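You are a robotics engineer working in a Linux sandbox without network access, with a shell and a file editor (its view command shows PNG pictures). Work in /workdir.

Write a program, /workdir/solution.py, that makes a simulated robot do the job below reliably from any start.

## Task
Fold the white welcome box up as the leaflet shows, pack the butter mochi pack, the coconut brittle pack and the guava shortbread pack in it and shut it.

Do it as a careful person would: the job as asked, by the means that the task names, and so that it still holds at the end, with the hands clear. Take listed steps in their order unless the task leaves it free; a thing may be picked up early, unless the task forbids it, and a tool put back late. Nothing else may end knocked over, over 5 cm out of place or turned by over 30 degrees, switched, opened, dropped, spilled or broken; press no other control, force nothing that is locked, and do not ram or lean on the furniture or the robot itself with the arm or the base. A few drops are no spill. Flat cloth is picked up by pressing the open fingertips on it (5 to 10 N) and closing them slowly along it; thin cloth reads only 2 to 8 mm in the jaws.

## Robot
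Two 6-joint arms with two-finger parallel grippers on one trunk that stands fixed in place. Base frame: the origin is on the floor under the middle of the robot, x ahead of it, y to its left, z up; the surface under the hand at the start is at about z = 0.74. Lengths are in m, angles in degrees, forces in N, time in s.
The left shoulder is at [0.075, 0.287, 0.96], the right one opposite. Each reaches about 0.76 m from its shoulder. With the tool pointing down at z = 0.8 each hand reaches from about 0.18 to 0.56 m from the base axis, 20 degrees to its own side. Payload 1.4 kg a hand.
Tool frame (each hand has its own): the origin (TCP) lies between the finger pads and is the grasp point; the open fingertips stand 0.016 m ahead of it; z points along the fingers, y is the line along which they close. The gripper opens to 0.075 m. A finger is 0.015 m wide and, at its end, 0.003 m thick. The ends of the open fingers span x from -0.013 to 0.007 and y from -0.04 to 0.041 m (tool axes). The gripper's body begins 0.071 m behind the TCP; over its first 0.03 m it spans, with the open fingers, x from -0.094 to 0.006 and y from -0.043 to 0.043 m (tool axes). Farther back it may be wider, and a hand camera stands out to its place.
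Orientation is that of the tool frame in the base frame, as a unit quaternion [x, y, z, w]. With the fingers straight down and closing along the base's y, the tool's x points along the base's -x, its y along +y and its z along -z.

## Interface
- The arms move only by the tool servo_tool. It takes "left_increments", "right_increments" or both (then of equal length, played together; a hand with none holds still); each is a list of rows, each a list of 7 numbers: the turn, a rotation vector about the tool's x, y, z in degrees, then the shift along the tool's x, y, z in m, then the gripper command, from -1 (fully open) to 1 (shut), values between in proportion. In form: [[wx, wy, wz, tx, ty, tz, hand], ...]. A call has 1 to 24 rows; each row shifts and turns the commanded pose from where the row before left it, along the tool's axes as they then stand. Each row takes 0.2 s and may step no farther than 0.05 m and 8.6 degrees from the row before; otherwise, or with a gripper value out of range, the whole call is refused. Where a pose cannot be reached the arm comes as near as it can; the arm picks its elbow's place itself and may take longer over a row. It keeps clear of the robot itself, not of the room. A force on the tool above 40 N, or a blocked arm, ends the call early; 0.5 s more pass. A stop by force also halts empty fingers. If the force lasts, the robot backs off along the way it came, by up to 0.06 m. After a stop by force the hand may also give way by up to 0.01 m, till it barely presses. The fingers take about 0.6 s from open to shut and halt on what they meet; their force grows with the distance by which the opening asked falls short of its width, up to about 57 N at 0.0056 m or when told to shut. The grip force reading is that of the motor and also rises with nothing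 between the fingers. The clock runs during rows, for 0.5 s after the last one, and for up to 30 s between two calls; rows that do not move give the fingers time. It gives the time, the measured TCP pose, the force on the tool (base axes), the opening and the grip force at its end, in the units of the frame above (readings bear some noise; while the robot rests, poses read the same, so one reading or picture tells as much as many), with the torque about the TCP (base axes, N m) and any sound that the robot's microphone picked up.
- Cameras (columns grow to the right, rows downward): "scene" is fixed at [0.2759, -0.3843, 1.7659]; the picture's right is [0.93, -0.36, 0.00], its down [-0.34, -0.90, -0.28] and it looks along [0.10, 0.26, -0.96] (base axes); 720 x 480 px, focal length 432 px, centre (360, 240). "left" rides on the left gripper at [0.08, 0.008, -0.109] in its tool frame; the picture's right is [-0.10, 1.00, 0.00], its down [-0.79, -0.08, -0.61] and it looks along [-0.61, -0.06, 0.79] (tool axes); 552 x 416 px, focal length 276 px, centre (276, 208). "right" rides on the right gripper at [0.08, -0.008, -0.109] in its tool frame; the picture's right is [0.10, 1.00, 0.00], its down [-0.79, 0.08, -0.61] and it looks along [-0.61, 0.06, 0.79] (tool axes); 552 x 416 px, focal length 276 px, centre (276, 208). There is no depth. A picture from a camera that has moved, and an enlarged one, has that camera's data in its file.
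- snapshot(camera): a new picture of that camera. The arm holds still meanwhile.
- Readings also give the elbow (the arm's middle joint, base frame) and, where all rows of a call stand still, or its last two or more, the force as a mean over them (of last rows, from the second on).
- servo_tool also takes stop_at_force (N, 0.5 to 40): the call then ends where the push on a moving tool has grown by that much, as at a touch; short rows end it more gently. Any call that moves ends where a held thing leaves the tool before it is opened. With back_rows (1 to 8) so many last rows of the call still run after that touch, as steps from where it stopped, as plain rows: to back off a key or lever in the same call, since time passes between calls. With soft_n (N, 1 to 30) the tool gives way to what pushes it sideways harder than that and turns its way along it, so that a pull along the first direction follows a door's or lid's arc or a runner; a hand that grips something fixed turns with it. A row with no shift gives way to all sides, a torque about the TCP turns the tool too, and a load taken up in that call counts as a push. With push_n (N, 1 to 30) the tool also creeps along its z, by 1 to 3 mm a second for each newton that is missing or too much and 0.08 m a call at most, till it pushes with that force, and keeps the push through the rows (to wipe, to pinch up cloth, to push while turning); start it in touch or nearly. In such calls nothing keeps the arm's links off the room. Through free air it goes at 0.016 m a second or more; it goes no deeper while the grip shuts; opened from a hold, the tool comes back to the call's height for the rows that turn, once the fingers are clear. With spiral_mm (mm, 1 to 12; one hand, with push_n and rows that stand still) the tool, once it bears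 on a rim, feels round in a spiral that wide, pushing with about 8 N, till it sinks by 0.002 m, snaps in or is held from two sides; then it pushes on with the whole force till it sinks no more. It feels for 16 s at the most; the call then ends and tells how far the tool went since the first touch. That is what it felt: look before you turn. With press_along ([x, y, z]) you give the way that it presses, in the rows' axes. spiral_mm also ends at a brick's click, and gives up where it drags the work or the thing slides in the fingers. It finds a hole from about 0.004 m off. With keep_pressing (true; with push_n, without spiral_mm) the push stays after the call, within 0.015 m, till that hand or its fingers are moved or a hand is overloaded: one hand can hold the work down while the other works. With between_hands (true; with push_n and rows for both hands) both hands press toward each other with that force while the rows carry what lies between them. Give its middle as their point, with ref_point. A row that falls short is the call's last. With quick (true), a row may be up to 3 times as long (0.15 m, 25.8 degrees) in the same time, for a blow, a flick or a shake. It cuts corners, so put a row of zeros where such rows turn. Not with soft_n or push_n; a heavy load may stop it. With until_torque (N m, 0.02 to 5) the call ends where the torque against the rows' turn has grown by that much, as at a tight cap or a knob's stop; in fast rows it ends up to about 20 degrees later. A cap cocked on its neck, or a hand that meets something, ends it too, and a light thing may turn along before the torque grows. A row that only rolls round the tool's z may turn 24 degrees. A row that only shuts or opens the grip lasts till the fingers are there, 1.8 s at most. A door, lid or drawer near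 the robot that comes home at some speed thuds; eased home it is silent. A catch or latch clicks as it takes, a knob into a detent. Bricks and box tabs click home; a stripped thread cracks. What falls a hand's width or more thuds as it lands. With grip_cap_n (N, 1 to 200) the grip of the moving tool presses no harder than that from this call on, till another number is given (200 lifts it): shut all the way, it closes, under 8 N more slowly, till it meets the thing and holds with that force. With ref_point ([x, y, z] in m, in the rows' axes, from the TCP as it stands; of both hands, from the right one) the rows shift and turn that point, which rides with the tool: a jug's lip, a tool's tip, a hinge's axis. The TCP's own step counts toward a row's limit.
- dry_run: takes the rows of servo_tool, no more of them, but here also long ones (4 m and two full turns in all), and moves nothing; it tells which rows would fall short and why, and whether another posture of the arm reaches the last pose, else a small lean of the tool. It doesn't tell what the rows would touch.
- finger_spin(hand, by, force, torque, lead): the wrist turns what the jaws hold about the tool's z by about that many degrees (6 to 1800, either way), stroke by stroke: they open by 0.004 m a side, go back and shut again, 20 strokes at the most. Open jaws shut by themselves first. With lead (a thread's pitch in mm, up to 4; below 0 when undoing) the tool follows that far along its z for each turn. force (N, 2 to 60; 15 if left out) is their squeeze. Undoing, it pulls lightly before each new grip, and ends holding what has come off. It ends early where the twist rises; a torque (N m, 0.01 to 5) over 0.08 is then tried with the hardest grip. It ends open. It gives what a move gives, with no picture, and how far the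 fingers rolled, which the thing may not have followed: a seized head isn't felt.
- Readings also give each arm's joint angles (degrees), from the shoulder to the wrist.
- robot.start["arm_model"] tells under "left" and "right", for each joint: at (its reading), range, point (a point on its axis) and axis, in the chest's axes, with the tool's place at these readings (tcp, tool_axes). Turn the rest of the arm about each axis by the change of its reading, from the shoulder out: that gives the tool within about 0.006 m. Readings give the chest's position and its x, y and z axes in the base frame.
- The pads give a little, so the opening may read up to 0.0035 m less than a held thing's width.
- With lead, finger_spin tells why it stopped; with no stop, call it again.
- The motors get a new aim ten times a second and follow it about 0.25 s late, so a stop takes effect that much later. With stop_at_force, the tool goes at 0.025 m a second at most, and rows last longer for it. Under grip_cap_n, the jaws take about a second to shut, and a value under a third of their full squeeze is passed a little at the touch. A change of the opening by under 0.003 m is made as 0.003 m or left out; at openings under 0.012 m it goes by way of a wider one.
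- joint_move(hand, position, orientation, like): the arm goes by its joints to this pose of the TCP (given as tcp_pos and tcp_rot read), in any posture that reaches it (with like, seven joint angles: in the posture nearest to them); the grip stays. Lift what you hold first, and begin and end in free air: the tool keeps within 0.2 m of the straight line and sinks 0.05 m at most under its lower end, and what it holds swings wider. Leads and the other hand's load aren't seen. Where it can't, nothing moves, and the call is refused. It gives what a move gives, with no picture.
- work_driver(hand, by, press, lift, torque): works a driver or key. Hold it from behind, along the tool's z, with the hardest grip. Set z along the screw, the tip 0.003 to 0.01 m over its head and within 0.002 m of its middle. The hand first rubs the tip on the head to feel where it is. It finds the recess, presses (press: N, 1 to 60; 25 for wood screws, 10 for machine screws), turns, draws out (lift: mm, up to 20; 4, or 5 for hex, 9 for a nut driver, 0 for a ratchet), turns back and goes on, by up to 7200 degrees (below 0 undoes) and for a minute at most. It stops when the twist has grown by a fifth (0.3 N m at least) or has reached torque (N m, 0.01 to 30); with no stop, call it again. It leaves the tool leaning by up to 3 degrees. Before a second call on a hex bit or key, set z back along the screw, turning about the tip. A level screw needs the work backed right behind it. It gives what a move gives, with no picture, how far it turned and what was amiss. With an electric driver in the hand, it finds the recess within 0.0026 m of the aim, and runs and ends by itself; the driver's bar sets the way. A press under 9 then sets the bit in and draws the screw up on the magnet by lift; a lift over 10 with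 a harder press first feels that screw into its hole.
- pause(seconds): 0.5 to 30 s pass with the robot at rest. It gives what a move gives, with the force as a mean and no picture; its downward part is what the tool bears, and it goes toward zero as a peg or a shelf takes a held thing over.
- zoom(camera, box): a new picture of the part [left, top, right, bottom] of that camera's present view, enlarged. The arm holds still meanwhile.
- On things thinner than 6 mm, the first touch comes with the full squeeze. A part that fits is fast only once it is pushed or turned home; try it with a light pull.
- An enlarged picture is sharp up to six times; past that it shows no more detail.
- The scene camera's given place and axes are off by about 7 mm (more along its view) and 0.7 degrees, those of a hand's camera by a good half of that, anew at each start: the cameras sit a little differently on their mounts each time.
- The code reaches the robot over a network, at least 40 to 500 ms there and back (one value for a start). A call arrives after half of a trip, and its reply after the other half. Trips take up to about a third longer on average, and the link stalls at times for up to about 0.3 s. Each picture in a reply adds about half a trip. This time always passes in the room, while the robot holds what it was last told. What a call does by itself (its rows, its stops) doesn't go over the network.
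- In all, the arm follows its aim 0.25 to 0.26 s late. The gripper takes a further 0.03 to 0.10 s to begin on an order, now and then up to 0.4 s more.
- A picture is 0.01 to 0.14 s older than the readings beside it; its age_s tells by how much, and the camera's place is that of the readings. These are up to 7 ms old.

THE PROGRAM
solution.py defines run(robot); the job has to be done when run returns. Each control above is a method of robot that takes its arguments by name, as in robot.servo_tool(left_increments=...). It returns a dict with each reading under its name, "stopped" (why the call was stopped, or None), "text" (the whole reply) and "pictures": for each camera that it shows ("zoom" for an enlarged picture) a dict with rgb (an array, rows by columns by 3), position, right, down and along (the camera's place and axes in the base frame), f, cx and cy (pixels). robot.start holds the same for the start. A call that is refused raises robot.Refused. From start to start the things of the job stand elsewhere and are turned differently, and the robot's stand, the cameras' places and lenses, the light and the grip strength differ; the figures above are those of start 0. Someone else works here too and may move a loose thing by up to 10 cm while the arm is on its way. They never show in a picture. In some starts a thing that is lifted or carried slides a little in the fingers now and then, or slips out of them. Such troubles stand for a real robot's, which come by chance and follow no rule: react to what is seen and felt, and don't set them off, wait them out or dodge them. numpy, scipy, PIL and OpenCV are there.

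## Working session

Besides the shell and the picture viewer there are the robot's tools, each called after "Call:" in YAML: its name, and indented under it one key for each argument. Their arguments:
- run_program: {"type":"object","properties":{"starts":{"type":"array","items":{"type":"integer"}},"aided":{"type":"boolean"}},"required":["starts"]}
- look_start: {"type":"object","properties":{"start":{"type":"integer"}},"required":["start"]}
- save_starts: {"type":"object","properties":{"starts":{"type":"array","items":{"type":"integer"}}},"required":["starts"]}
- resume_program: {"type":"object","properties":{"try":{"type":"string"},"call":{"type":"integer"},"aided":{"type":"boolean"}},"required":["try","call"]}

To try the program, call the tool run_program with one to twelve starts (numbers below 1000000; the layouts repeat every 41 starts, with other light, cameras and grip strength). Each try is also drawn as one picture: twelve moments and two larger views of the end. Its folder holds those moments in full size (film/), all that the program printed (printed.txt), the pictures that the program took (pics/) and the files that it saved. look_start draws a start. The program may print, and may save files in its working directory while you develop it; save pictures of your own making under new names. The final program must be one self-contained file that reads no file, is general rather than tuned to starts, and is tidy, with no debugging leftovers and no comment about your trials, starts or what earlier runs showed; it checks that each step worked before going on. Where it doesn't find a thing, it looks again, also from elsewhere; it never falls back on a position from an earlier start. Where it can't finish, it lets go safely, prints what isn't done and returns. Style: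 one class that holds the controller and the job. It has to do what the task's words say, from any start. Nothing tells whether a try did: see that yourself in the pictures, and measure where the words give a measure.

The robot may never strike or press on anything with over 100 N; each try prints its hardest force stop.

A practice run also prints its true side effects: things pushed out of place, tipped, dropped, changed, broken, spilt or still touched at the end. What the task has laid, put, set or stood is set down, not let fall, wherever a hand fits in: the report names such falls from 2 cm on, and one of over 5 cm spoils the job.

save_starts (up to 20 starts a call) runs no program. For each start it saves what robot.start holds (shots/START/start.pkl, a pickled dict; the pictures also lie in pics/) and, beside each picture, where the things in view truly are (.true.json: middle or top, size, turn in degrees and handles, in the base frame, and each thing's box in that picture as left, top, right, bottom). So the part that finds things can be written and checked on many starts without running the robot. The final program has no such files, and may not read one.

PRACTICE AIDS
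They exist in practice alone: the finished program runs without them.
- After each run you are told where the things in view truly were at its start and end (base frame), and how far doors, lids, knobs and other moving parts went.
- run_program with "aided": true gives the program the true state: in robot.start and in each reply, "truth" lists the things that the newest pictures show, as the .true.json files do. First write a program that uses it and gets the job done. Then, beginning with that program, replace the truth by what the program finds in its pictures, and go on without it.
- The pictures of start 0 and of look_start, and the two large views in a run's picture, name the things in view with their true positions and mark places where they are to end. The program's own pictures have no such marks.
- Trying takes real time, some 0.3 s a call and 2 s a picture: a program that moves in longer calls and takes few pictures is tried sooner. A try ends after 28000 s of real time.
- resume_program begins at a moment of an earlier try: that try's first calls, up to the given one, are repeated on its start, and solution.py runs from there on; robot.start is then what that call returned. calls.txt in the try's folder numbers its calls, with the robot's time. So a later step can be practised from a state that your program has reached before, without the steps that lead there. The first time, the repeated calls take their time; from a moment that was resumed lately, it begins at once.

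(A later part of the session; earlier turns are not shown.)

```bash
cd /workdir; cat dev/arms.py
```

```text
from eyes import *

# What may be amiss in an arm, as mean and spread: the joints' zeros (degrees), their sag (degrees per N m),
# and the shift (mm) and turn (degrees) of its camera on the mount.
FLAW_MEAN = np.r_[np.zeros(6), 0, 0.05, 0.12, 0.2, 0.6, 0, np.zeros(6)]
FLAW_SPREAD = np.r_[[1.5] * 6, 0.01, 0.03, 0.06, 0.2, 0.3, 0.01, [3] * 3, [0.35] * 3]
LEVEL = (0, 0)
FLAT = np.r_[10, 10, 4, [0.01] * len(CREASES)]


class Arms:
    def __init__(self, robot):
        self.robot = robot
        self.reading = robot.start
        chest = np.array(robot.start["chest position"])
        self.arms, self.flaws, self.mounts = {}, {}, {}
        for hand in HANDS:
            model = robot.start["arm_model"][hand]
            axes = np.array(model["axis"])[JOINTS]
            self.arms[hand] = dict(
                at=np.radians(np.array(model["at"])[JOINTS]),
                range=np.radians(np.array(model["range"])[JOINTS]),
                point=np.array(model["point"])[JOINTS] + chest,
                axis=axes / np.linalg.norm(axes, axis=1)[:, None],
                tcp=np.array(model["tcp"]) + chest,
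                rot=Rotation.from_matrix(np.array(model["tool_axes"]).T).as_matrix())
            self.flaws[hand] = FLAW_MEAN.copy()
            view, (p, rot) = make_view(robot.start["pictures"][hand], True), self.read(hand)
            self.mounts[hand] = rot.T @ (view["eye"] - p / MM), rot.T @ view["rot"]
        self.sent = {hand: self.read(hand) for hand in HANDS}
        self.command = {hand: self.pose(hand) for hand in HANDS}
        self.opening = {hand: 75.0 for hand in HANDS}
        self.shape = np.r_[450.0, -150.0, 180.0, np.zeros(len(CREASES))]
        self.heard = ""
        self.depth = 0.605

    # ---------------------------------------------------------------- the arms

    def read(self, hand):
        return (np.array(self.reading[hand + "_tcp_pos"]),
                Rotation.from_quat(self.reading[hand + "_tcp_rot"]).as_matrix())

    def pose(self, hand):
        """Where the tool truly is."""
        (p, rot), (shift, twist) = self.read(hand), self.error(hand, self.joints(hand))
        return p + shift, twist @ rot

    def joints(self, hand):
        return np.radians(np.array(self.reading[hand + "_joint angles"])[JOINTS])

    def width(self, hand):
        return self.reading[hand + "_grip_width"] / MM

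    def force(self, hand):
        return np.array(self.reading[hand + "_force"])

    def shoulder(self, hand):
        return self.arms[hand]["point"][0] * [1, 1, 0]

    def forward(self, hand, q):
        """Place and orientation of the tool, and a point on each joint's axis with that axis."""
        arm = self.arms[hand]
        rot, shift, points, axes = np.eye(3), np.zeros(3), [], []
        for point, axis, angle in zip(arm["point"], arm["axis"], q - arm["at"]):
            points.append(rot @ point + shift)
            axes.append(rot @ axis)
            rot = rot @ cv2.Rodrigues(axis * angle)[0]
            shift = points[-1] - rot @ point
        return rot @ arm["tcp"] + shift, rot @ arm["rot"], np.array(points), np.array(axes)

    def error(self, hand, q, flaws=None):
        """The shift and the turn from where the tool is read to where it is, at these joint angles."""
        flaws = self.flaws[hand] if flaws is None else flaws
        p, rot, points, axes = self.forward(hand, q)
        masses = [(1, 1.0, (points[1] + points[2]) / 2), (2, 1.3, 0.7 * points[2] + 0.3 * points[3]),
                  (3, 0.4, points[3]), (4, 0.4, points[4]), (5, 0.8, p - 0.1 * rot[:, 2])]
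        torque = sum(9.8 * mass * np.sum(np.cross(UP, at - points) * axes, 1) * (np.arange(6) <= joint)
                     for joint, mass, at in masses)
        true, true_rot, _, _ = self.forward(hand, q + np.radians(flaws[:6] + flaws[6:12] * torque))
        return true - p, true_rot @ rot.T

    def inverse(self, hand, p, rot, q=None):
        """Joint angles for a pose, and how far inside their ranges they are (below 0: out of reach)."""
        arm = self.arms[hand]
        low, high = arm["range"].T
        offset = np.radians(self.flaws[hand][:6])
        if q is None:
            out = p - 0.2 * rot[:, 2] - self.shoulder(hand)
            q = np.r_[np.arctan2(out[1], out[0]), np.radians([30, 100, 60, 90, 0])]
            q[0] *= np.sign(arm["axis"][0, 2])
            _, now_rot, _, axes = self.forward(hand, q)
            twist = now_rot.T @ rot
            q[5] = np.arctan2(twist[1, 0] - twist[0, 1], twist[0, 0] + twist[1, 1]) * (axes[5] @ now_rot[:, 2])
        for _ in range(30):
            now, now_rot, points, axes = self.forward(hand, q + offset)
            error = np.r_[p - now, 0.2 * np.radians(spin_of(rot @ now_rot.T))]
            if np.linalg.norm(error) < 1e-4:
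                return q, min(np.degrees(np.minimum(q - low, high - q).min()), (self.depth - points[4, 0]) / MM / 2)
            jacobian = np.vstack([np.cross(axes, now - points).T, 0.2 * axes.T])
            step = jacobian.T @ np.linalg.solve(jacobian @ jacobian.T + 1e-4 * np.eye(6), error)
            q = np.clip(q + step * min(1, 0.4 / np.abs(step).max()), low, high)
        return q, -np.linalg.norm(error) / MM

    def room(self, hand, poses):
        """The least margin of the joints along these poses, in degrees."""
        q, least = None, 180
        for pose in poses:
            q, margin = self.inverse(hand, pose[0], pose[1], q)
            least = min(least, margin)
        return least

    def within_reach(self, hand, p, rot, seed=None):
        """The place nearest to p, toward the shoulder, that the tool can take, with its joint angles."""
        back = unit((self.shoulder(hand) - p) * [1, 1, 0])
        for nearer in np.arange(0, 0.12, 0.012):
            q, margin = self.inverse(hand, p + back * nearer, rot, seed)
            if margin > 3:
                return p + back * nearer, q
        return p, self.inverse(hand, p, rot, seed)[0]

    def eased(self, hand, tip, rot, margin=8, most=64):
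        """This orientation, pointed away from the shoulder as far as the arm needs to bring the fingertips there."""
        axis = np.cross(tip - self.shoulder(hand), UP)
        for more in range(0, most, 4):
            tilted = turn(axis, more) @ rot
            if self.inverse(hand, tip - tilted[:, 2] * TIP, tilted)[1] > margin:
                break
        return tilted

    def bearing(self, hand, p, rot, force, at=None):
        """The command that makes the soft arm push with this force while the tool is at (p, rot)."""
        q, _ = self.inverse(hand, p, rot, self.joints(hand))
        now, now_rot, points, axes = self.forward(hand, q)
        at = p + rot[:, 2] * TIP if at is None else at
        torque = np.cross(axes, at + now - p - points) @ force
        bent, bent_rot, _, _ = self.forward(hand, q + torque * (1 / STIFFNESS + np.radians(self.flaws[hand][6:12])))
        return p + bent - now, bent_rot @ now_rot.T @ rot

    def rows(self, hand, way, step, sweep, count):
        """The rows that take the tool through these true poses, each with the opening to have on the way there."""
        p0, rot0 = self.sent[hand]
        q, rows = self.joints(hand), []
        for p, rot, *opening in way:
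            self.command[hand] = p, rot
            if opening:
                self.opening[hand] = float(np.clip(opening[0], 0, 75))
            q, _ = self.inverse(hand, p, rot, q)
            shift, twist = self.error(hand, q)
            p, rot = p - shift, twist.T @ rot
            angles = spin_of(rot0.T @ rot)
            n = int(max(count, np.ceil(np.linalg.norm(p - p0) / step), np.ceil(np.linalg.norm(angles) / sweep)))
            for i in range(n):
                here = rot0 @ spin(angles * i / n)
                rows.append([float(v) for v in (*angles / n, *here.T @ (p - p0) / n, 1 - self.opening[hand] / 37.5)])
            p0, rot0 = p, rot
        self.sent[hand] = p0, rot0
        return rows

    def move(self, hand, way, step=0.03, sweep=7.0, count=1, **options):
        """Runs a hand through a list of (place, orientation[, opening]); False if it fell short."""
        rows = self.rows(hand, way, step, sweep, count)
        for first in range(0, len(rows), 24):
            self.reading = self.robot.servo_tool(**{hand + "_increments": rows[first:first + 24]}, **options)
            self.heard += "".join(line for line in self.reading["text"].splitlines() if "heard" in line)
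            if self.reading["stopped"] or hand + " hand out of reach" in self.reading["text"]:
                self.sent[hand], self.command[hand] = self.read(hand), self.pose(hand)
                return False
        return True

    def shift(self, hand, by, **options):
        p, rot = self.command[hand]
        return self.move(hand, [(p + by, rot)], **options)

    def jaws(self, hand, opening, **options):
        return self.move(hand, [(*self.command[hand], opening)], **options)

    def wait(self, seconds):
        self.reading = self.robot.pause(seconds=seconds)

    def follow(self, hand, way, name=None, tries=1, limit=14, sink=3, **options):
        """Goes through the poses one by one and makes up for the soft arm's lag as it goes."""
        lag = self.command[hand][0] - self.pose(hand)[0]
        for p, rot, *opening in way:
            for _ in range(tries):
                lag = np.clip(lag / MM, [-limit, -limit, -sink], [limit, limit, 12]) * MM
                self.move(hand, [(p + lag, rot, *opening)], **{"step": 0.012, **options})
                miss = p - self.pose(hand)[0]
                lag += 0.9 * miss
                if np.linalg.norm(miss) < 1.5 * MM:
                    break
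            self.trace(name, miss, hand)

    def raised(self, hand, p, rot, height):
        """The pose over this one with the fingertips at that height or more, and its joint angles."""
        tip = p + rot[:, 2] * TIP
        tip[2] = max(tip[2], height)
        rot = self.eased(hand, tip, rot, 7, 32)
        p, q = self.within_reach(hand, tip - rot[:, 2] * TIP, rot)
        return p, rot, q

    def travel(self, hand, p, rot, opening, height=0.845):
        """Goes up to a free height, across with the wrist turning the way it can, and down to the pose."""
        for _ in range(3):
            p0, rot0 = self.pose(hand)
            self.sent[hand] = self.sent[hand] if np.linalg.norm(self.command[hand][0] - p0) < 0.03 else self.read(hand)
            start, start_rot, q0 = self.raised(hand, p0, rot0, height)
            end, end_rot, q1 = self.raised(hand, p, rot, height)
            n = int(max(1, np.ceil(np.degrees(np.abs(q1 - q0).max()) / 12)))
            way = [(start, start_rot)]
            for s in np.arange(1, n) / n:
                between = self.raised(hand, start + s * (end - start), self.forward(hand, q0 + s * (q1 - q0))[1], 0)
                way.append((*between[:2], opening))
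            way.append((end, end_rot, opening))
            shares = np.minimum(np.array([26, 14, 6, 0]) * MM / (np.linalg.norm(end - p) + 1e-6), 1)
            way += [(p + s * (end - p), rot @ spin(s * spin_of(rot.T @ end_rot))) for s in shares]
            if self.move(hand, way, step=0.035, sweep=8, grip_cap_n=200):
                return True
        return False

    def touch(self, hand, depth=16, step=1.2):
        """Lowers the hand till it bears on something; gives the TCP's height at the first touch."""
        for _ in range(int(depth / step)):
            self.shift(hand, -UP * step * MM)
            if self.force(hand)[2] > 8:
                return self.pose(hand)[0][2] + 0.2 * MM * (self.force(hand)[2] - 3)
        raise RuntimeError("the %s hand found nothing under it" % hand)

    def lift(self, hand, by=60):
        """Takes the load off a pressing hand where it stands, then raises it."""
        p, rot = self.pose(hand)
        top, _ = self.within_reach(hand, p + UP * by * MM, rot, self.joints(hand))
        self.move(hand, [(p + UP * 2 * MM, rot), (p + UP * 8 * MM, rot), (top, rot)], count=2)

    def park(self, hand, height=0.845):
        side = 1 if hand == "left" else -1
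        self.travel(hand, np.array([0.25, side * 0.42, 0.97]), frame(-UP, np.array([-1.0, -side * 0.5, 0])), 75, height)

    # ---------------------------------------------------------------- the box's frame

    def axes(self):
        return turn(UP, self.shape[2])

    def at(self, x, y, z=0.0):
        """A point of the box's frame (mm) in the base frame."""
        return UP * TABLE + (np.r_[self.shape[:2], 0] + self.axes() @ [x, y, z]) * MM

    def along(self, x, y, z=0.0):
        return self.axes() @ unit([x, y, z])

    def angle(self, name):
        return self.shape[2 + PANELS.index(name)]

    def bent(self, angles):
        """The present shape with these creases at other angles."""
        shape = self.shape.copy()
        for name, angle in angles.items():
            shape[2 + PANELS.index(name)] = angle
        return shape

    def panel(self, name, angle=None):
        """A panel's crease point and its unit vectors: to the free edge, along the crease, out of its inner face."""
        _, point, outward, _ = CREASES[name]
        rot, shift = (part[PANELS.index(name)] for part in layout(self.bent({} if angle is None else {name: angle})))
        out = rot @ [*outward, 0]
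        return (rot @ [*point, CARD / 2] + shift) * MM, out, np.cross(out, rot[:, 2]), rot[:, 2]

    # ---------------------------------------------------------------- seeing

    def camera(self, hand, tool, q, flaws):
        """Place (mm) and axes of a hand's camera, and the true TCP, from the tool's pose as it is read."""
        shift, twist = self.error(hand, q, flaws)
        p, rot = (tool[0] + shift) / MM, twist @ tool[1]
        eye, axes = self.mounts[hand]
        return dict(eye=p + rot @ (eye + flaws[12:15]), rot=rot @ spin(flaws[15:]) @ axes, pivot=p)

    def view(self, hand):
        view = make_view(self.robot.snapshot(camera=hand)["pictures"][hand], True)
        eye, axes = self.mounts[hand]
        rot = view["rot"] @ axes.T
        view.update(hand=hand, tool=((view["eye"] - rot @ eye) * MM, rot), q=self.joints(hand),
                    spread=[0.3, 0.3, 1.2, 0.3, 0.3, 0.2])
        return {**view, **self.camera(hand, view["tool"], view["q"], self.flaws[hand])}

    def overview(self, middle, size):
        """The scene camera's enlarged view of the table around this point, this far to each side."""
        whole = make_view(self.robot.start["pictures"]["scene"], False)
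        corners = pixels(whole, np.array([middle / MM + [x * size[0], y * size[1], 0] for x in (-1, 1) for y in (-1, 1)]))
        frame_size = np.array(whole["blind"].shape[::-1])
        half = frame_size * min(0.5, np.max(np.ptp(corners, axis=0) / frame_size) / 2)
        centre = np.clip((corners.max(0) + corners.min(0)) / 2, half, frame_size - half)
        reply = self.robot.zoom(camera="scene", box=[int(v) for v in (*centre - half, *centre + half)])
        view = make_view(reply["pictures"]["zoom"], False)
        return {**view, "pivot": view["eye"], "spread": [0.1, 0.1, 8, 0.01, 0.01, 0.01]}

    def locate(self, view, tries, spread, panels=None, enough=0.62):
        """The shape that fits a view best, the view put right, and the share of the box's rims that it bears out.

        Each try is a tilt of the camera and a search (reach, swing, gap); they end once the share is enough."""
        best = -np.inf, self.shape.copy(), view, 0
        for tilt, *area in tries:
            tilted = displaced(view, np.r_[0, 0, 0, tilt, 0])
            for shape in search(tilted, self.shape, *area, panels) if area else [self.shape]:
                shape, seen, _ = refine(tilted, shape, spread, panels=panels)
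                good, total = agreement(seen, shape, panels)
                if good - 0.4 * total > best[0]:
                    best = good - 0.4 * total, shape, seen, good / (total + 8)
            if best[3] > enough:
                break
        return best[1:]

    def find_blank(self):
        for hand in HANDS:
            self.park(hand)
        view = self.overview(np.array([0.45, -0.2, TABLE]), (280, 480))
        self.shape, _, share = self.locate(view, [(LEVEL, (160, 240), 54, 8)], FLAT)
        self.depth = max(self.depth, self.shape[0] * MM + 0.12)
        self.note("blank", self.shape[:3], share)
        if share < 0.6:
            raise RuntimeError("the flat box is not to be seen")

    def fit(self, views, loose):
        """The box's shape in these views and the share of its rims borne out; loose creases may be at any angle."""
        unknown = [list(CREASES).index(name) for name in loose]
        spread = np.r_[10, 10, 4, np.where(self.shape[3:] > 5, 2.5, 1)]
        tries = [(LEVEL,), (LEVEL, 30, 10, 5), (LEVEL, 128, 36, 8)]
        sights = [self.locate(view, tries, spread, ~CARRIED[:, unknown].any(1)) for view in views]
        while unknown:
            k, angles, merits = unknown.pop(0), np.arange(-12, 150, 2), []
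            panels = CARRIED[:, k] & ~CARRIED[:, unknown].any(1)
            for angle in angles:
                for shape, _, _ in sights:
                    shape[3 + k] = angle
                merits.append(sum(agreement(seen, shape, panels) @ np.array([1, -0.4]) for shape, seen, _ in sights))
            for shape, _, _ in sights:
                shape[3 + k] = angles[np.argmax(merits)]
        return max(((shape, share) for shape, _, share in sights), key=lambda entry: entry[1])

    def look(self, hand, *loose, aside=None):
        """Finds the box in the hand's picture, and in a second one from this far aside."""
        views = [self.view(hand)]
        if aside is not None:
            p, rot = self.command[hand]
            self.hover(hand, p + aside, rot, self.opening[hand])
            views.append(self.view(hand))
        self.shape, share = self.fit(views, loose)

    def hover(self, hand, p, rot, opening, height=0.845):
        self.travel(hand, *self.raised(hand, p, rot, height)[:2], opening, height)

    def approach(self, hand, target, opening, height=0.845):
        """Goes over the pose that target() gives, looks at the box from there, and goes down to where it then is."""
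        for _ in range(4):
            p, rot = target()[:2]
            self.hover(hand, p, rot, opening, height)
            self.look(hand)
            if np.linalg.norm(target()[0] - p) < 20 * MM:
                break
        p, rot = target()[:2]
        heights = [up * MM for up in (55, 45, 30, 15, 0) if not up or self.room(hand, [(p + UP * up * MM, rot)]) > 4]
        self.travel(hand, p + UP * heights[0], rot, opening, height)
        self.follow(hand, [(p + UP * up, rot) for up in heights[1:]], "descent")

    def calibrate(self):
        """Looks at the flat blank with both hands from several postures, and finds what is amiss in the arms."""
        sights, tips = [], {}
        stations = {"right": [(40, 0, 110, 0, 0, 90), (0, -40, 60, 0, 0, 45), (60, -40, 170, -35, -20, 45),
                              (120, 200, 110, -35, 0, 45), (120, 40, 60, 0, 25, -45), (0, -40, 60, 20, 0, -45),
                              (60, -60, 110, -30, -15, -90), (120, 160, 60, -15, 25, -90)],
                    "left": [(60, -60, 110, 10, 10, 0), (120, -20, 110, -15, -15, 0), (170, -60, 60, 45, 25, 45),
                             (0, -40, 60, 45, -20, 45), (-40, -80, 60, -15, 25, 45), (170, -200, 170, -20, 25, 0),
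                             (0, -200, 110, 45, 0, -90), (120, -40, 150, -15, 25, -90)]}
        for hand, spots in stations.items():
            lights = []
            for x, y, z, lean, pitch, roll in spots:
                upright = frame(-UP, turn(UP, roll) @ [-1, 0, 0])
                rot = self.eased(hand, self.at(x, y, z), spin([-lean, -pitch, 0]) @ upright)
                if self.inverse(hand, self.at(x, y, z), rot)[1] < 3:
                    continue
                self.travel(hand, self.at(x, y, z) - rot[:, 2] * TIP, rot, 75)
                view = self.view(hand)
                lights.append(view["light"])
                view["spread"] = [0.3, 0.3, 8, 2.5, 2.5, 0.3]
                tilts = [LEVEL] + [(3 * cos(a), 3 * sin(a)) for a in range(0, 360, 60)]
                shape, seen, _ = self.locate(view, [(tilt, 54, 9, 6) for tilt in tilts], FLAT, enough=0.8)
                shape, seen, information = refine({**seen, "spread": [8, 8, 8, 3, 3, 3]}, shape, FLAT * 1e-4)
                good, total = agreement(seen, shape)
                self.note(hand, "%.2f %.2f %d" % (0, good / max(total, 1), total), shape[:3] - self.shape[:3])
                if good > 0.8 * total > 50:
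                    scatter = np.linalg.inv(information[-6:, -6:]) + np.diag([0.5] * 3 + [0.1] * 3) ** 2
                    sights.append((seen, shape, np.linalg.inv(np.linalg.cholesky(scatter))))
                    tips[hand] = {**view, "light": np.percentile(lights, 70, axis=0)}
                    self.adjust(sights, tips if len(lights) > 2 else {})
            self.park(hand)
            if sum(seen["hand"] == hand for seen, _, _ in sights) < 3:
                raise RuntimeError("the %s hand's camera cannot make out the box" % hand)

    def adjust(self, sights, tips):
        """Fits the arms' flaws and the blank's pose to where the cameras saw themselves and the fingertips."""
        corners = np.array([[5.5, -39.5, TIP / MM], [5.5, 39.5, TIP / MM]])

        def tip_pixels(hand, flaws):
            eye, axes = self.mounts[hand]
            return pixels({**tips[hand], "eye": eye + flaws[12:15], "rot": spin(flaws[15:]) @ axes}, corners)

        seen_tips = {hand: [fingertip(tips[hand]["light"], near) for near in tip_pixels(hand, FLAW_MEAN)] for hand in tips}

        def misfits(x):
            flaws = dict(zip(HANDS, x[3:].reshape(2, -1)))
            parts = [(x[:3] - self.shape[:3]) / [30, 30, 3]] + [(f - FLAW_MEAN) / FLAW_SPREAD for f in flaws.values()]
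            parts += [np.ravel(tip_pixels(hand, flaws[hand]) - seen_tips[hand]) for hand in tips]
            for seen, shape, whiten in sights:
                camera = self.camera(seen["hand"], seen["tool"], seen["q"], flaws[seen["hand"]])
                rot = turn(UP, shape[2] - x[2])
                eye = rot @ (camera["eye"] - [*x[:2], 0]) + [*shape[:2], 0]
                twist = rot @ camera["rot"] @ seen["rot"].T
                parts.append(whiten @ np.r_[eye + twist @ (seen["pivot"] - seen["eye"]) - seen["pivot"], spin_of(twist)])
            return np.concatenate(parts)

        fit = least_squares(misfits, np.r_[self.shape[:3], np.ravel([self.flaws[hand] for hand in HANDS])],
                            loss="soft_l1", f_scale=2, max_nfev=12)
        self.shape[:3] = fit.x[:3]
        self.flaws = dict(zip(HANDS, fit.x[3:].reshape(2, -1)))
        self.command = {hand: self.pose(hand) for hand in HANDS}
        self.fitted = fit

    def note(self, *words):
        pass

    def trace(self, name, miss, hand="right"):
        pass
```

```bash
cd /workdir; cat dev/box.py; cat dev/runner.py
```

```text
from arms import *


def finger_points():
    """Points on the two shut fingers, in the tool's axes, from the middle of their tips."""
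    back = np.arange(0, 0.07, 0.002)
    return np.array([(x, side * (0.003 + 0.21 * b), -b) for b in back
                     for x in (0.007, -0.008 - 0.7 * b) for side in (-1, 1)])


class Box(Arms):
    def pinch(self, name, over, dwell):
        """Pins a panel's parent with one finger and works the panel up with the other.

        A low panel is taken by its free edge and rocked up; one that stands is folded over and held there."""
        hand = "right"
        _, point, outward, depth = CREASES[name]
        angle = self.angle(name)
        flat, low, stiff = angle < 9, angle < 35, name.endswith("side")
        inset = 6 if flat else min(66 - depth * max(cos(angle - 8), 0), depth + 8)
        opening = depth + 13 if flat else 75
        level = -0.5 - np.degrees(CARD / opening) if flat else 0
        steepest = 32 if self.along(*outward)[0] < -0.7 else 38 if flat else 44

        def pose(lean, width, pitch, side, up=0.0):
            inward = -self.along(*outward)
            axis = np.cross(UP, inward)
            rot = turn(axis, lean) @ turn(inward, pitch) @ frame(-UP, side * axis)
            middle = self.at(*point, CARD + up) + (inward * inset - turn(axis, lean) @ inward * width / 2) * MM
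            return middle - rot @ [0.007 if side * pitch < 0 else -0.008 if pitch else 0, 0, TIP], rot

        def ease(grip):
            ends = pose(level, opening, *grip, 15), pose(steepest, depth, *grip)
            return min(self.room(hand, ends), 4) - abs(grip[0]) / 20 + 0.01 * self.room(hand, ends[:1])

        pitches = (0, 8, -8) if flat else (0, 12, -12, 24, -24)
        grip = max(((pitch, side) for pitch in pitches for side in (1, -1)), key=ease)
        self.approach(hand, lambda: pose(level, opening, *grip, 4), opening)
        up = (self.touch(hand) - pose(level, opening, *grip)[0][2]) / MM
        self.note(name, grip, "ease %.1f up %.1f" % (ease(grip), up))
        load, pivot = 26, self.at(*point, CARD) - self.along(*outward) * inset * MM

        def pressed(lean, width, shove=0.0, short=0.0):
            """The tool leant about its pinned finger, with the jaws told to close this much past the width."""
            push = -load * UP - shove * self.along(*outward)
            return (*self.bearing(hand, *pose(lean, width, *grip, up), push, pivot), width - short)

        def press(*step, **options):
            nonlocal up
            self.move(hand, [pressed(*step)], **options)
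            up = np.clip(up - 0.15 * (load - self.force(hand)[2]), -8, 8)
            self.trace(name, step[0])

        up += 4
        press(level, opening, count=3, grip_cap_n=200)
        press(level, opening)
        press(level, opening)
        if low:
            for _ in range(6):
                before = self.width(hand)
                press(level, before - 2, 0, 8, count=2, grip_cap_n=14)
                if before - self.width(hand) < 1:
                    break
            pinned, leans = self.width(hand) - depth * cos(angle), np.linspace(0, steepest - level, 9)[1:]
            rises = np.minimum(depth * sin(angle) + pinned * sin(leans), depth)
            widths = pinned * cos(leans) + np.sqrt(depth ** 2 - rises ** 2) - leans / 9
            self.move(hand, [pressed(level + lean, width, 5, 8) for lean, width in zip(leans, widths)], sweep=4.5)
            lean = steepest
        else:
            for bend in np.linspace(30, 135 if stiff else over, 8):
                x, z = 0.75 * depth * cos(bend) + inset, 0.75 * depth * sin(bend) - CARD
                x = max(x, 9)
                lean = np.clip(np.degrees(np.arctan2(z, x)), 0, steepest)
                press(lean, x / cos(lean), np.interp(bend, (50, 110, 150, 175), (0, 9, 9, 5)), count=2, grip_cap_n=30)
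            if stiff and inset > 40:
                base, pivot, bend, spare = up, None, 138, 0.0
                for load in (8, 12, 17, 22, 27, 29, 29, 29):
                    lean = np.interp(load, (8, 22), (26, 14))
                    width = max(inset + 36 * cos(bend), 12) / cos(lean)
                    up = base + 36 * sin(bend) - width * sin(lean)
                    p, rot = pose(lean, width, *grip, up)
                    outer = p + rot[:, 2] * TIP + np.sign(rot[:, 1] @ self.along(*outward)) * rot[:, 1] * width / 2 * MM
                    push = -(load + spare) * UP - 4 * self.along(*outward)
                    self.move(hand, [(*self.bearing(hand, p, rot, push, outer), width)], count=2, grip_cap_n=200)
                    now, now_rot = self.pose(hand)
                    rise = (now + now_rot @ rot.T @ (outer - p) - outer)[2] / MM
                    bend = min(180 - np.degrees(np.arcsin(np.clip(sin(bend) + (rise - 1) / 36, 0, 0.7))), over)
                    spare = np.clip(spare + 0.4 * (load - self.force(hand)[2]), -12, 6)
                    self.trace(name, bend)
                pivot = outer
        self.wait(4 if low else dwell)
        self.trace(name, 99)
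        if stiff and not low and inset > 40:
            self.move(hand, [(*pose(lean, width, *grip, up + 2), width), (*pose(20, 50, *grip, base + 14), 50),
                             (*pose(10, 75, *grip, base + 18), 75)], count=2)
        else:
            load = 16
            self.move(hand, [pressed(lean, width, 2) for width in np.linspace(self.width(hand), 75, 6)[1:]], grip_cap_n=200)
        self.lift(hand, 20)
        self.hover(hand, *pose(0, 75, 0, grip[1]), 75)
        self.look(hand, name)
        print()

    def crease(self, name, over, dwell, rest):
        """Folds a panel that lies on the table up and bends it over, so that it stays standing."""
        for _ in range(8):
            self.pinch(name, over, dwell)
            if self.angle(name) > rest:
                return
        raise RuntimeError("the %s would not fold up" % name)

    def slide(self, centre):
        """Slides the flat blank over the table with two fingertips pressed on its base."""
        hand = "right"
        for _ in range(3):
            if np.linalg.norm(centre - self.shape[:2] * MM) < 18 * MM:
                return
            self.approach(hand, lambda: (self.at(25, 0, 8) + UP * TIP, frame(-UP, self.along(1, 0))), 75)
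            self.touch(hand)
            p, rot = self.pose(hand)
            way = np.r_[centre - self.shape[:2] * MM, 0]
            length = np.linalg.norm(way) / MM
            twist = np.clip(wrap(180 - self.shape[2]), -0.3 * length, 0.3 * length)
            self.move(hand, [self.bearing(hand, p, rot, -20 * UP)])
            self.move(hand, [self.bearing(hand, p + way * s, turn(UP, twist * s) @ rot, 12 * unit(way) - 20 * UP)
                             for s in np.linspace(0, 1.1, 7)], count=2)
            self.trace("right side", 0)
            self.shape[:3] += *(self.pose(hand)[0] - p)[:2] / MM, twist / 2
            self.lift(hand, 80)
            self.look(hand)

    def carry(self, centre, yaw, within=8):
        """Moves the box over the table by the side wall that faces the robot."""
        hand = "right"

        def poses(side):
            way, twist = np.r_[centre - self.shape[:2] * MM, 0], wrap(yaw - self.shape[2])
            p, middle = self.at(88.5, 0, 18) + UP * TIP, self.at(0, 0)
            return [(middle + way * s + turn(UP, twist * s) @ (p - middle),
                     turn(UP, twist * s) @ frame(-UP, self.along(0, side))) for s in np.linspace(0, 1, 6)]

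        for _ in range(3):
            if np.linalg.norm(centre / MM - self.shape[:2]) < within and abs(wrap(yaw - self.shape[2])) < within / 2:
                return
            side = max((1, -1), key=lambda side: self.room(hand, poses(side)))
            self.approach(hand, lambda: (poses(side)[0][0] + self.along(1, 0) * 4 * MM, poses(side)[0][1]), 45)
            self.move(hand, [(*poses(side)[0], 0)], count=6, grip_cap_n=25)
            if self.width(hand) > 1:
                self.move(hand, poses(side), step=0.012, sweep=4)
                self.follow(hand, poses(side)[-1:], tries=3, sink=0)
                self.shape[:3] = *centre / MM, yaw
            self.jaws(hand, 30, count=2, grip_cap_n=200)
            self.lift(hand, 80)
            self.look(hand)

    def apart(self, hand, poses, least):
        """An orientation, leaning away from the other hand, with which all of poses(orientation) are in reach."""
        side = 1 if hand == "right" else -1
        away = unit((poses(np.eye(3))[0][0] - self.shoulder(hand)) * [1, 1, 0])
        for more in range(0, 44, 4):
            rot = frame(self.along(0, side) * -np.tan(np.radians(least)) + away * np.tan(np.radians(more)) - UP,
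                        self.along(1, 0))
            way = poses(rot)
            if self.room(hand, [(way[0][0] + UP * 45 * MM, way[0][1])] + way) > 8:
                break
        return rot

    def hold(self, hand, x, y, load=20):
        """Pins the base to the table with the shut fingers."""
        def pose(rot):
            return self.at(x, y, CARD + 5) - rot[:, 2] * TIP, rot

        rot = self.apart(hand, lambda rot: [pose(rot)], 18)
        self.approach(hand, lambda: pose(rot), 0)
        self.touch(hand)
        self.move(hand, [self.bearing(hand, self.pose(hand)[0] + UP * 2 * MM, rot, -load * UP)], count=3)
        self.trace("right side", 0, hand)

    def withdraw(self, hand):
        """Takes a hand up and out of the other one's way."""
        self.lift(hand, 70)
        side = 1 if hand == "right" else -1
        self.travel(hand, np.r_[self.at(30, side * 230)[:2], 0.91], self.command[hand][1], self.opening[hand])

    def fold_ear(self, name, hand, over=160):
        """Sweeps an ear in and far past square with the shut fingers, while the other hand holds the base."""
        wall, (side, end), _, length = CREASES[name]
        sign = np.sign(side)

        def pose(angle, rot, clear=0.0):
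            height = np.interp(angle, (0, 60, 160), (12, 32, 16))
            radius = np.interp(angle, (30, 90), (length - 10, 36))
            hinge = self.at(sign * (88 + 45 * cos(self.angle(wall)) * (1 if clear else 0.4)), end, height)
            if sign > 0:
                rot = rot @ turn(UP, -np.sign(end) * np.interp(angle, (30, 150), (-45, 0)))
            fold = turn(UP, sign * np.sign(end) * angle)
            out, normal = fold @ self.along(0, end), fold @ self.along(-sign, 0)
            points = finger_points() @ rot.T
            points = points[points[:, 2] < (48 - height if clear else 42 - height) * MM]
            tip = (hinge + out * (radius * MM - np.mean(points @ out))
                   - normal * ((CARD / 2 + clear) * MM + np.max(points @ normal)))
            return tip - rot[:, 2] * TIP, rot

        first = min(self.angle(name), 90)
        angles = np.r_[np.arange(first + 15, over, 24), over, over]
        rot = self.apart(hand, lambda rot: [pose(first, rot, 9)] + [pose(a, rot) for a in angles[::2]], 10)
        self.approach(hand, lambda: pose(first, rot, 9), 0)
        self.follow(hand, [pose(a, rot) for a in angles], name)
        self.move(hand, [pose(a, rot, 4) for a in (120, 85)])
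        self.lift(hand, 50)
        self.hover(hand, *pose(60, rot), 0)
        self.look(hand, name)
        print()

    def front_pose(self, u, z, lean, width, pitch):
        """The left tool with its inner fingertip u inside the front crease and z over the table."""
        rot = turn(self.along(0, 1), pitch) @ turn(self.along(1, 0), lean) @ frame(-UP, self.along(1, 0))
        inner = np.sign(rot[:, 1] @ self.along(0, 1)) * rot[:, 1]
        return self.at(0, u - 91.5, z) - inner * width / 2 * MM - rot[:, 2] * TIP, rot, width

    def front_way(self, rows):
        """The left tool's poses for rows of front_pose, pitched outward as far as the arm needs to reach them."""
        for pitch in range(0, 44, 4):
            way = [self.front_pose(*row, pitch) for row in rows]
            if self.room("left", way) > 7:
                break
        self.note("pitch", pitch)
        return way

    def wall_grip(self, y, out=0.0):
        """The right tool's pose for gripping the side wall that faces the robot."""
        p = self.at(88.5 + out, y, 18) + UP * TIP
        return p, max((frame(-UP, self.along(0, side)) for side in (1, -1)), key=lambda rot: self.room("right", [(p, rot)]))

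    def fold_sides(self):
        row = self.shape[1] * MM
        self.slide(np.array([min(0.45, self.shape[0] * MM), row]))
        self.crease("right side", 164, 6, 87)
        self.carry(np.array([0.40, row]), 180)
        self.crease("left side", 164, 6, 87)
        self.carry(np.array([0.43, row]), 180)

    def fold_ears(self):
        for end, holder, pusher, y in (("back", "left", "right", -40), ("front", "right", "left", 40)):
            self.withdraw(pusher)
            self.hold(holder, 0, y)
            for side in ("right", "left"):
                for _ in range(3):
                    self.fold_ear("%s %s ear" % (side, end), pusher)
                    if self.angle("%s %s ear" % (side, end)) > 78:
                        break
            self.withdraw(holder)

    def reach_under(self):
        """Tips the tray back by its near wall and slips the left fingers under the inner wall's free end."""
        rows = [(-116, 30, 53, 0), (-92, 29, 53, 0), (-70, 29, 53, 0), (-69, 46, 46, 0), (-58, 60, 38, 0), (-38, 72, 33, 0),
                (-20, 76, 30, 0), (-60, 62, 38, 0), (-110, 55, 40, 0)]
        self.hover("left", *self.front_way(rows)[0])
        self.look("left")
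        way = self.front_way(rows)
        self.approach("right", lambda: self.wall_grip(0, 2), 45)
        p, rot = self.wall_grip(0)
        self.move("right", [(p, rot, 0)], count=6, grip_cap_n=30)
        hinge, tilt = self.at(0, 91.5), turn(self.along(1, 0), -13)
        self.move("right", [(hinge + tilt @ (p - hinge) + UP * 3 * MM, tilt @ rot)], count=5)
        self.state()
        self.travel("left", *way[0])
        self.follow("left", way[1:3], "wall top")
        self.move("right", [(p, rot)], count=5)
        self.follow("left", way[3:7], "wall top")
        self.wait(4)
        self.move("left", way[7:])
        self.jaws("right", 40, count=2, grip_cap_n=200)
        self.lift("right")
        self.hover("left", *way[-1])
        self.look("left", "front wall")

    def roll_front(self):
        hand = "left"
        self.hold("right", 0, 45, 24)
        rows = ([(-104 * cos(self.angle("front wall")) - 14, 100 * sin(self.angle("front wall")) - 10, 42, 0), (-58, 60, 38, 0), (-41, 72, 31, 20), (-21, 79, 28, 50), (-1, 80, 28, 58),
                              (17, 76, 28, 58), (30, 66, 28, 58), (30, 54, 26, 56),
                              (24, 44, 23, 52), (21, 34, 17, 45), (18, 23, 10, 37), (16, 13, 4, 32), (15, 6, 2, 30)])
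        self.approach(hand, lambda: self.front_way(rows)[0], 0)
        way = self.front_way(rows)
        self.follow(hand, way[1:8], "wall top")
        self.follow(hand, way[8:], "wall top", limit=0)
        for opening in (6, 8):
            self.jaws(hand, opening, count=6)
        self.trace("wall top", 0, hand)
        for _ in range(6):
            self.shift(hand, -UP * 3 * MM)
            if self.force(hand)[2] > 14:
                break
        self.trace("wall top", 1, hand)
        self.jaws(hand, 30, count=3)
        self.lift(hand)
        self.shape = self.bent({"front wall": 90, "wall top": 90, "inner wall": 85})

    def seat(self):
        hand = "right"
        self.withdraw("left")
        self.lift(hand)
        rot = turn(self.along(1, 0), -7) @ frame(-UP, self.along(0, 1))
        self.approach(hand, lambda: (self.at(0, -84.5, 57) - rot[:, 2] * TIP, rot), 0)
        self.touch(hand)
        p = self.pose(hand)[0]
        for load in (14, 22):
            self.move(hand, [self.bearing(hand, p, rot, -load * UP)], count=2)
            self.trace("wall top", load)
        self.lift(hand)
        self.look(hand)

    def fold_flap(self):
        self.row = self.shape[1] * MM + 0.05
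        self.withdraw("left")
        self.carry(np.array([0.41, self.row]), 180)
        self.crease("lid flap", 98, 5, 58)

    def fold_wings(self):
        self.carry(np.array([0.41, self.row]), 180)
        self.crease("left lid wing", 174, 0.5, 88)
        self.carry(np.array([0.44, self.row]), 180)
        self.crease("right lid wing", 174, 0.5, 88)

    def lid_point(self, wall, lid, x, s, out):
        """A point s from the lid's crease and so far out from its inner face, at these angles."""
        rot, shift = (part[PANELS.index("lid")] for part in layout(self.bent({"back wall": wall, "lid": lid})))
        return (rot @ [x, CREASES["lid"][1][1] + s, CARD / 2 + out] + shift) * MM

    def raise_lid(self):
        """Stands the back wall and the lid up by the near wing, which swivels between the fingers."""
        hand = "right"
        self.withdraw(hand)
        self.hold("left", -20, -45)

        def pose(wall, opening):
            rot = turn(self.along(1, 0), np.interp(wall, (0, 85), (0, 55))) @ frame(-UP, self.along(0, 1))
            return self.lid_point(wall, 0, 82, 105, 28), rot, opening

        self.approach(hand, lambda: pose(0, 36), 36)
        self.jaws(hand, 0, count=5, grip_cap_n=14)
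        self.note("w", self.width(hand))
        self.follow(hand, [pose(a, 0) for a in np.linspace(0, 85, 7)[1:]], "lid")
        self.follow(hand, [pose(a, 0) for a in (65, 45)], "lid")
        self.jaws(hand, 36, count=3, grip_cap_n=200)
        p, rot = self.command[hand]
        self.move(hand, [(p - rot[:, 2] * 50 * MM, rot)])
from eyes import CREASES, PANELS, HANDS, wrap
import pickle, glob, os, numpy as np
np.set_printoptions(precision=1,suppress=True,linewidth=200)
class Proxy:
    def __init__(s,r): s._r=r; s.n=0; s.start=r.start; s.Refused=r.Refused; s.truth={}; s.eat(r.start); s.last=''
    def eat(s,rep):
        for t in rep.get('truth',[]): s.truth[t['name'].replace('white welcome box','').strip() or 'box']=t
        if 't' in rep: s.t=rep['t']
    def __getattr__(s,k):
        f=getattr(s._r,k)
        def g(**kw):
            s.n+=1; rep=f(**kw); s.eat(rep)
            for pic in rep.get('pictures',{}).values(): s.picture=np.array(pic['rgb'],'u1')
            ex=[l for l in rep.get('text','').split('\n') if k in ('servo_tool','pause') and not l.startswith(tuple(h+x for h in ('left','right') for x in ('_',' joints allow'))+('t:','chest','stops so'))]
            for l in ex:
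                l=l.replace('hand out of reach, approached as far as the arm can','').replace('(1 is at the shoulder)','').replace('; the commanded pose is now the measured one','').replace('(the readings are from after the stop)','')
                if 'hardest press' in l: continue
                if l[-50:-30]!=s.last or 'stopped' in l or len(l)<60: print(' >>%d'%s.n,l[:100])
                s.last=l[-50:-30]
            return rep
        return g
def short(n): return ''.join(w[0] for w in n.split())
class Dev:
    verbose=True
    def note(s,*w):
        if w[0] in HANDS: print(w[1][5:9],end=' ')
        else: print('  ',*w,end='; ')
    def true(s,n): return s.robot.truth.get(n,{}).get('now',0.0)
    def trace(s,name,miss,hand='right'):
        if not s.verbose or name is None: return
        if name=='descent': print('%.0f'%(1000*np.linalg.norm(miss[:2])),end='/'); return
        names={'wall top':('front wall','wall top','inner wall','right side','left side','right front ear','left front ear'),'lid':('back wall','lid','lid flap','right lid wing','left lid wing')}.get(name,(name,))
        a=','.join('%.0f'%s.true(n) for n in names)
        if miss is None: print('| rest',a,s.drift())
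        elif isinstance(miss,np.ndarray): print('%s d%.0f F%.0f%s;'%(a,1000*np.linalg.norm(miss),s.force(hand)[2],s.drift()),end=' ')
        else: print('%d:%s/w%.0f/F%.0f%s'%(miss,a,s.width(hand),s.force(hand)[2],s.drift()),end=' ')
    def truepose(s):
        T=s.robot.truth; return np.r_[np.array(T['box']['centre'][:2])*1000,T['box']['yaw']%360]
    def drift(s):
        b=s.robot.truth['box']; now=np.r_[np.array(b['centre'][:2])*1000,b['yaw']%360]; d=now-getattr(s,'seen',now)
        if np.abs(d).max()<2 and hasattr(s,'seen'): return ''
        s.seen=now; return '<%d,%d,%d>'%tuple(d.round())
    def state(s,tag=''):
        T=s.robot.truth; b=T['box']; s.drift()
        print(tag,'[%d] t%.0f'%(s.robot.n,s.robot.t),b['centre'][:2],b['yaw'],'tilt %d'%b['tilt'] if b['tilt'] else '',' '.join('%s=%.0f'%(short(n),t['now']) for n,t in sorted(T.items()) if abs(t.get('now',0))>1.5))
    cheat=False
    def trueshape(s):
        sh=s.shape.copy(); sh[:3]=s.truepose()
        for k,n in enumerate(CREASES):
            if n in s.robot.truth: sh[3+k]=s.true(n)
        return sh
    def fit(s,views,loose,*a,**k):
        prior=s.shape.copy(); out=super().fit(views,loose,*a,**k); view=views[0]; shape,share=out[:2]
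        if 'box' not in s.robot.truth: true=None; print('  look %.2f'%share,shape.round(),end=';')
        else:
            s.robot.snapshot(camera='scene')
            true=s.trueshape(); d=shape-true; d[2]=wrap(d[2]); print(s.drift(),end='')
            print('  L%s %.2f (%.0f,%.0f,%.1f)'%(view.get('hand','s')[0],share,*d[:3]),*['%s=%.0f%+.0f'%(short(n),true[3+k],d[3+k]) for k,n in enumerate(CREASES) if abs(d[3+k])>5 or n in loose],end=';')
            if s.cheat:
                if np.abs(d[:3]).max()>9: shape[:3]=true[:3]
                shape[3:]=np.where(np.abs(d[3:])>5,true[3:],shape[3:])
        small=[{k:v for k,v in view.items() if k not in('light','blue','blind','rgb')} for view in views]
        pickle.dump(dict(views=small,prior=prior,loose=loose,true=true,found=shape.copy()),open('look%04d.pkl'%s.robot.n,'wb'))
        return out
    def view(s,hand):
        v=super().view(hand); v['raw']=s.robot.picture; return v
    def save(s,step):
        d={k:v for k,v in s.__dict__.items() if k!='robot'}; d['_n']=s.robot.n; d['_step']=step; d['_truth']=s.robot.truth
        pickle.dump(d,open('/workdir/ckpt/t%.1f_%s.pkl'%(s.robot.t,key(s.reading)),'wb'))
    def load(s):
        st=s.robot.start; ds=[pickle.load(open(f,'rb')) for f in sorted(glob.glob('/workdir/ckpt/t*.pkl'),key=os.path.getmtime)[::-1] if abs(float(f.split('/t')[-1].split('_')[0])-st['t'])<0.35]
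        d=min(ds,key=lambda d:round(sum(np.abs(np.subtract(d['reading'][k],st[k])).sum() for k in ('right_tcp_pos','left_tcp_pos','chest position')),3))
        s.robot.n=d.pop('_n'); step=d.pop('_step'); s.robot.truth={**d.pop('_truth'),**s.robot.truth}; s.__dict__.update(d); return step
def key(r): return '%d'%np.random.default_rng().integers(1e6)
def drive(cls,robot,until=None,first=None):
    import sys,traceback
    out=sys.stdout; sys.stdout=open('log.txt','w',buffering=1); p=Proxy(robot); j=None; done=[]
    try:
        if robot.start['t']>0:
            j=cls.__new__(cls); j.robot=p; k=j.load(); names=[f.__name__ for f in j.steps()]
            k=names.index(first) if first else names.index(k)+1
        else: j=cls(p); k=0
        for f in j.steps()[k:]:
            f(); j.reading=p.pause(seconds=0.5); j.save(f.__name__); j.state('\n== '+f.__name__); done.append('%s@%d'%(f.__name__,p.n))
            if f.__name__==until: break
    except RuntimeError as e: print('FAIL',e); done.append('FAIL %s'%e)
    except Exception: done.append(traceback.format_exc()[-500:]); print(done[-1])
    sys.stdout=out; print(*done)
    if 'box' in p.truth: j.state()
    return j
```

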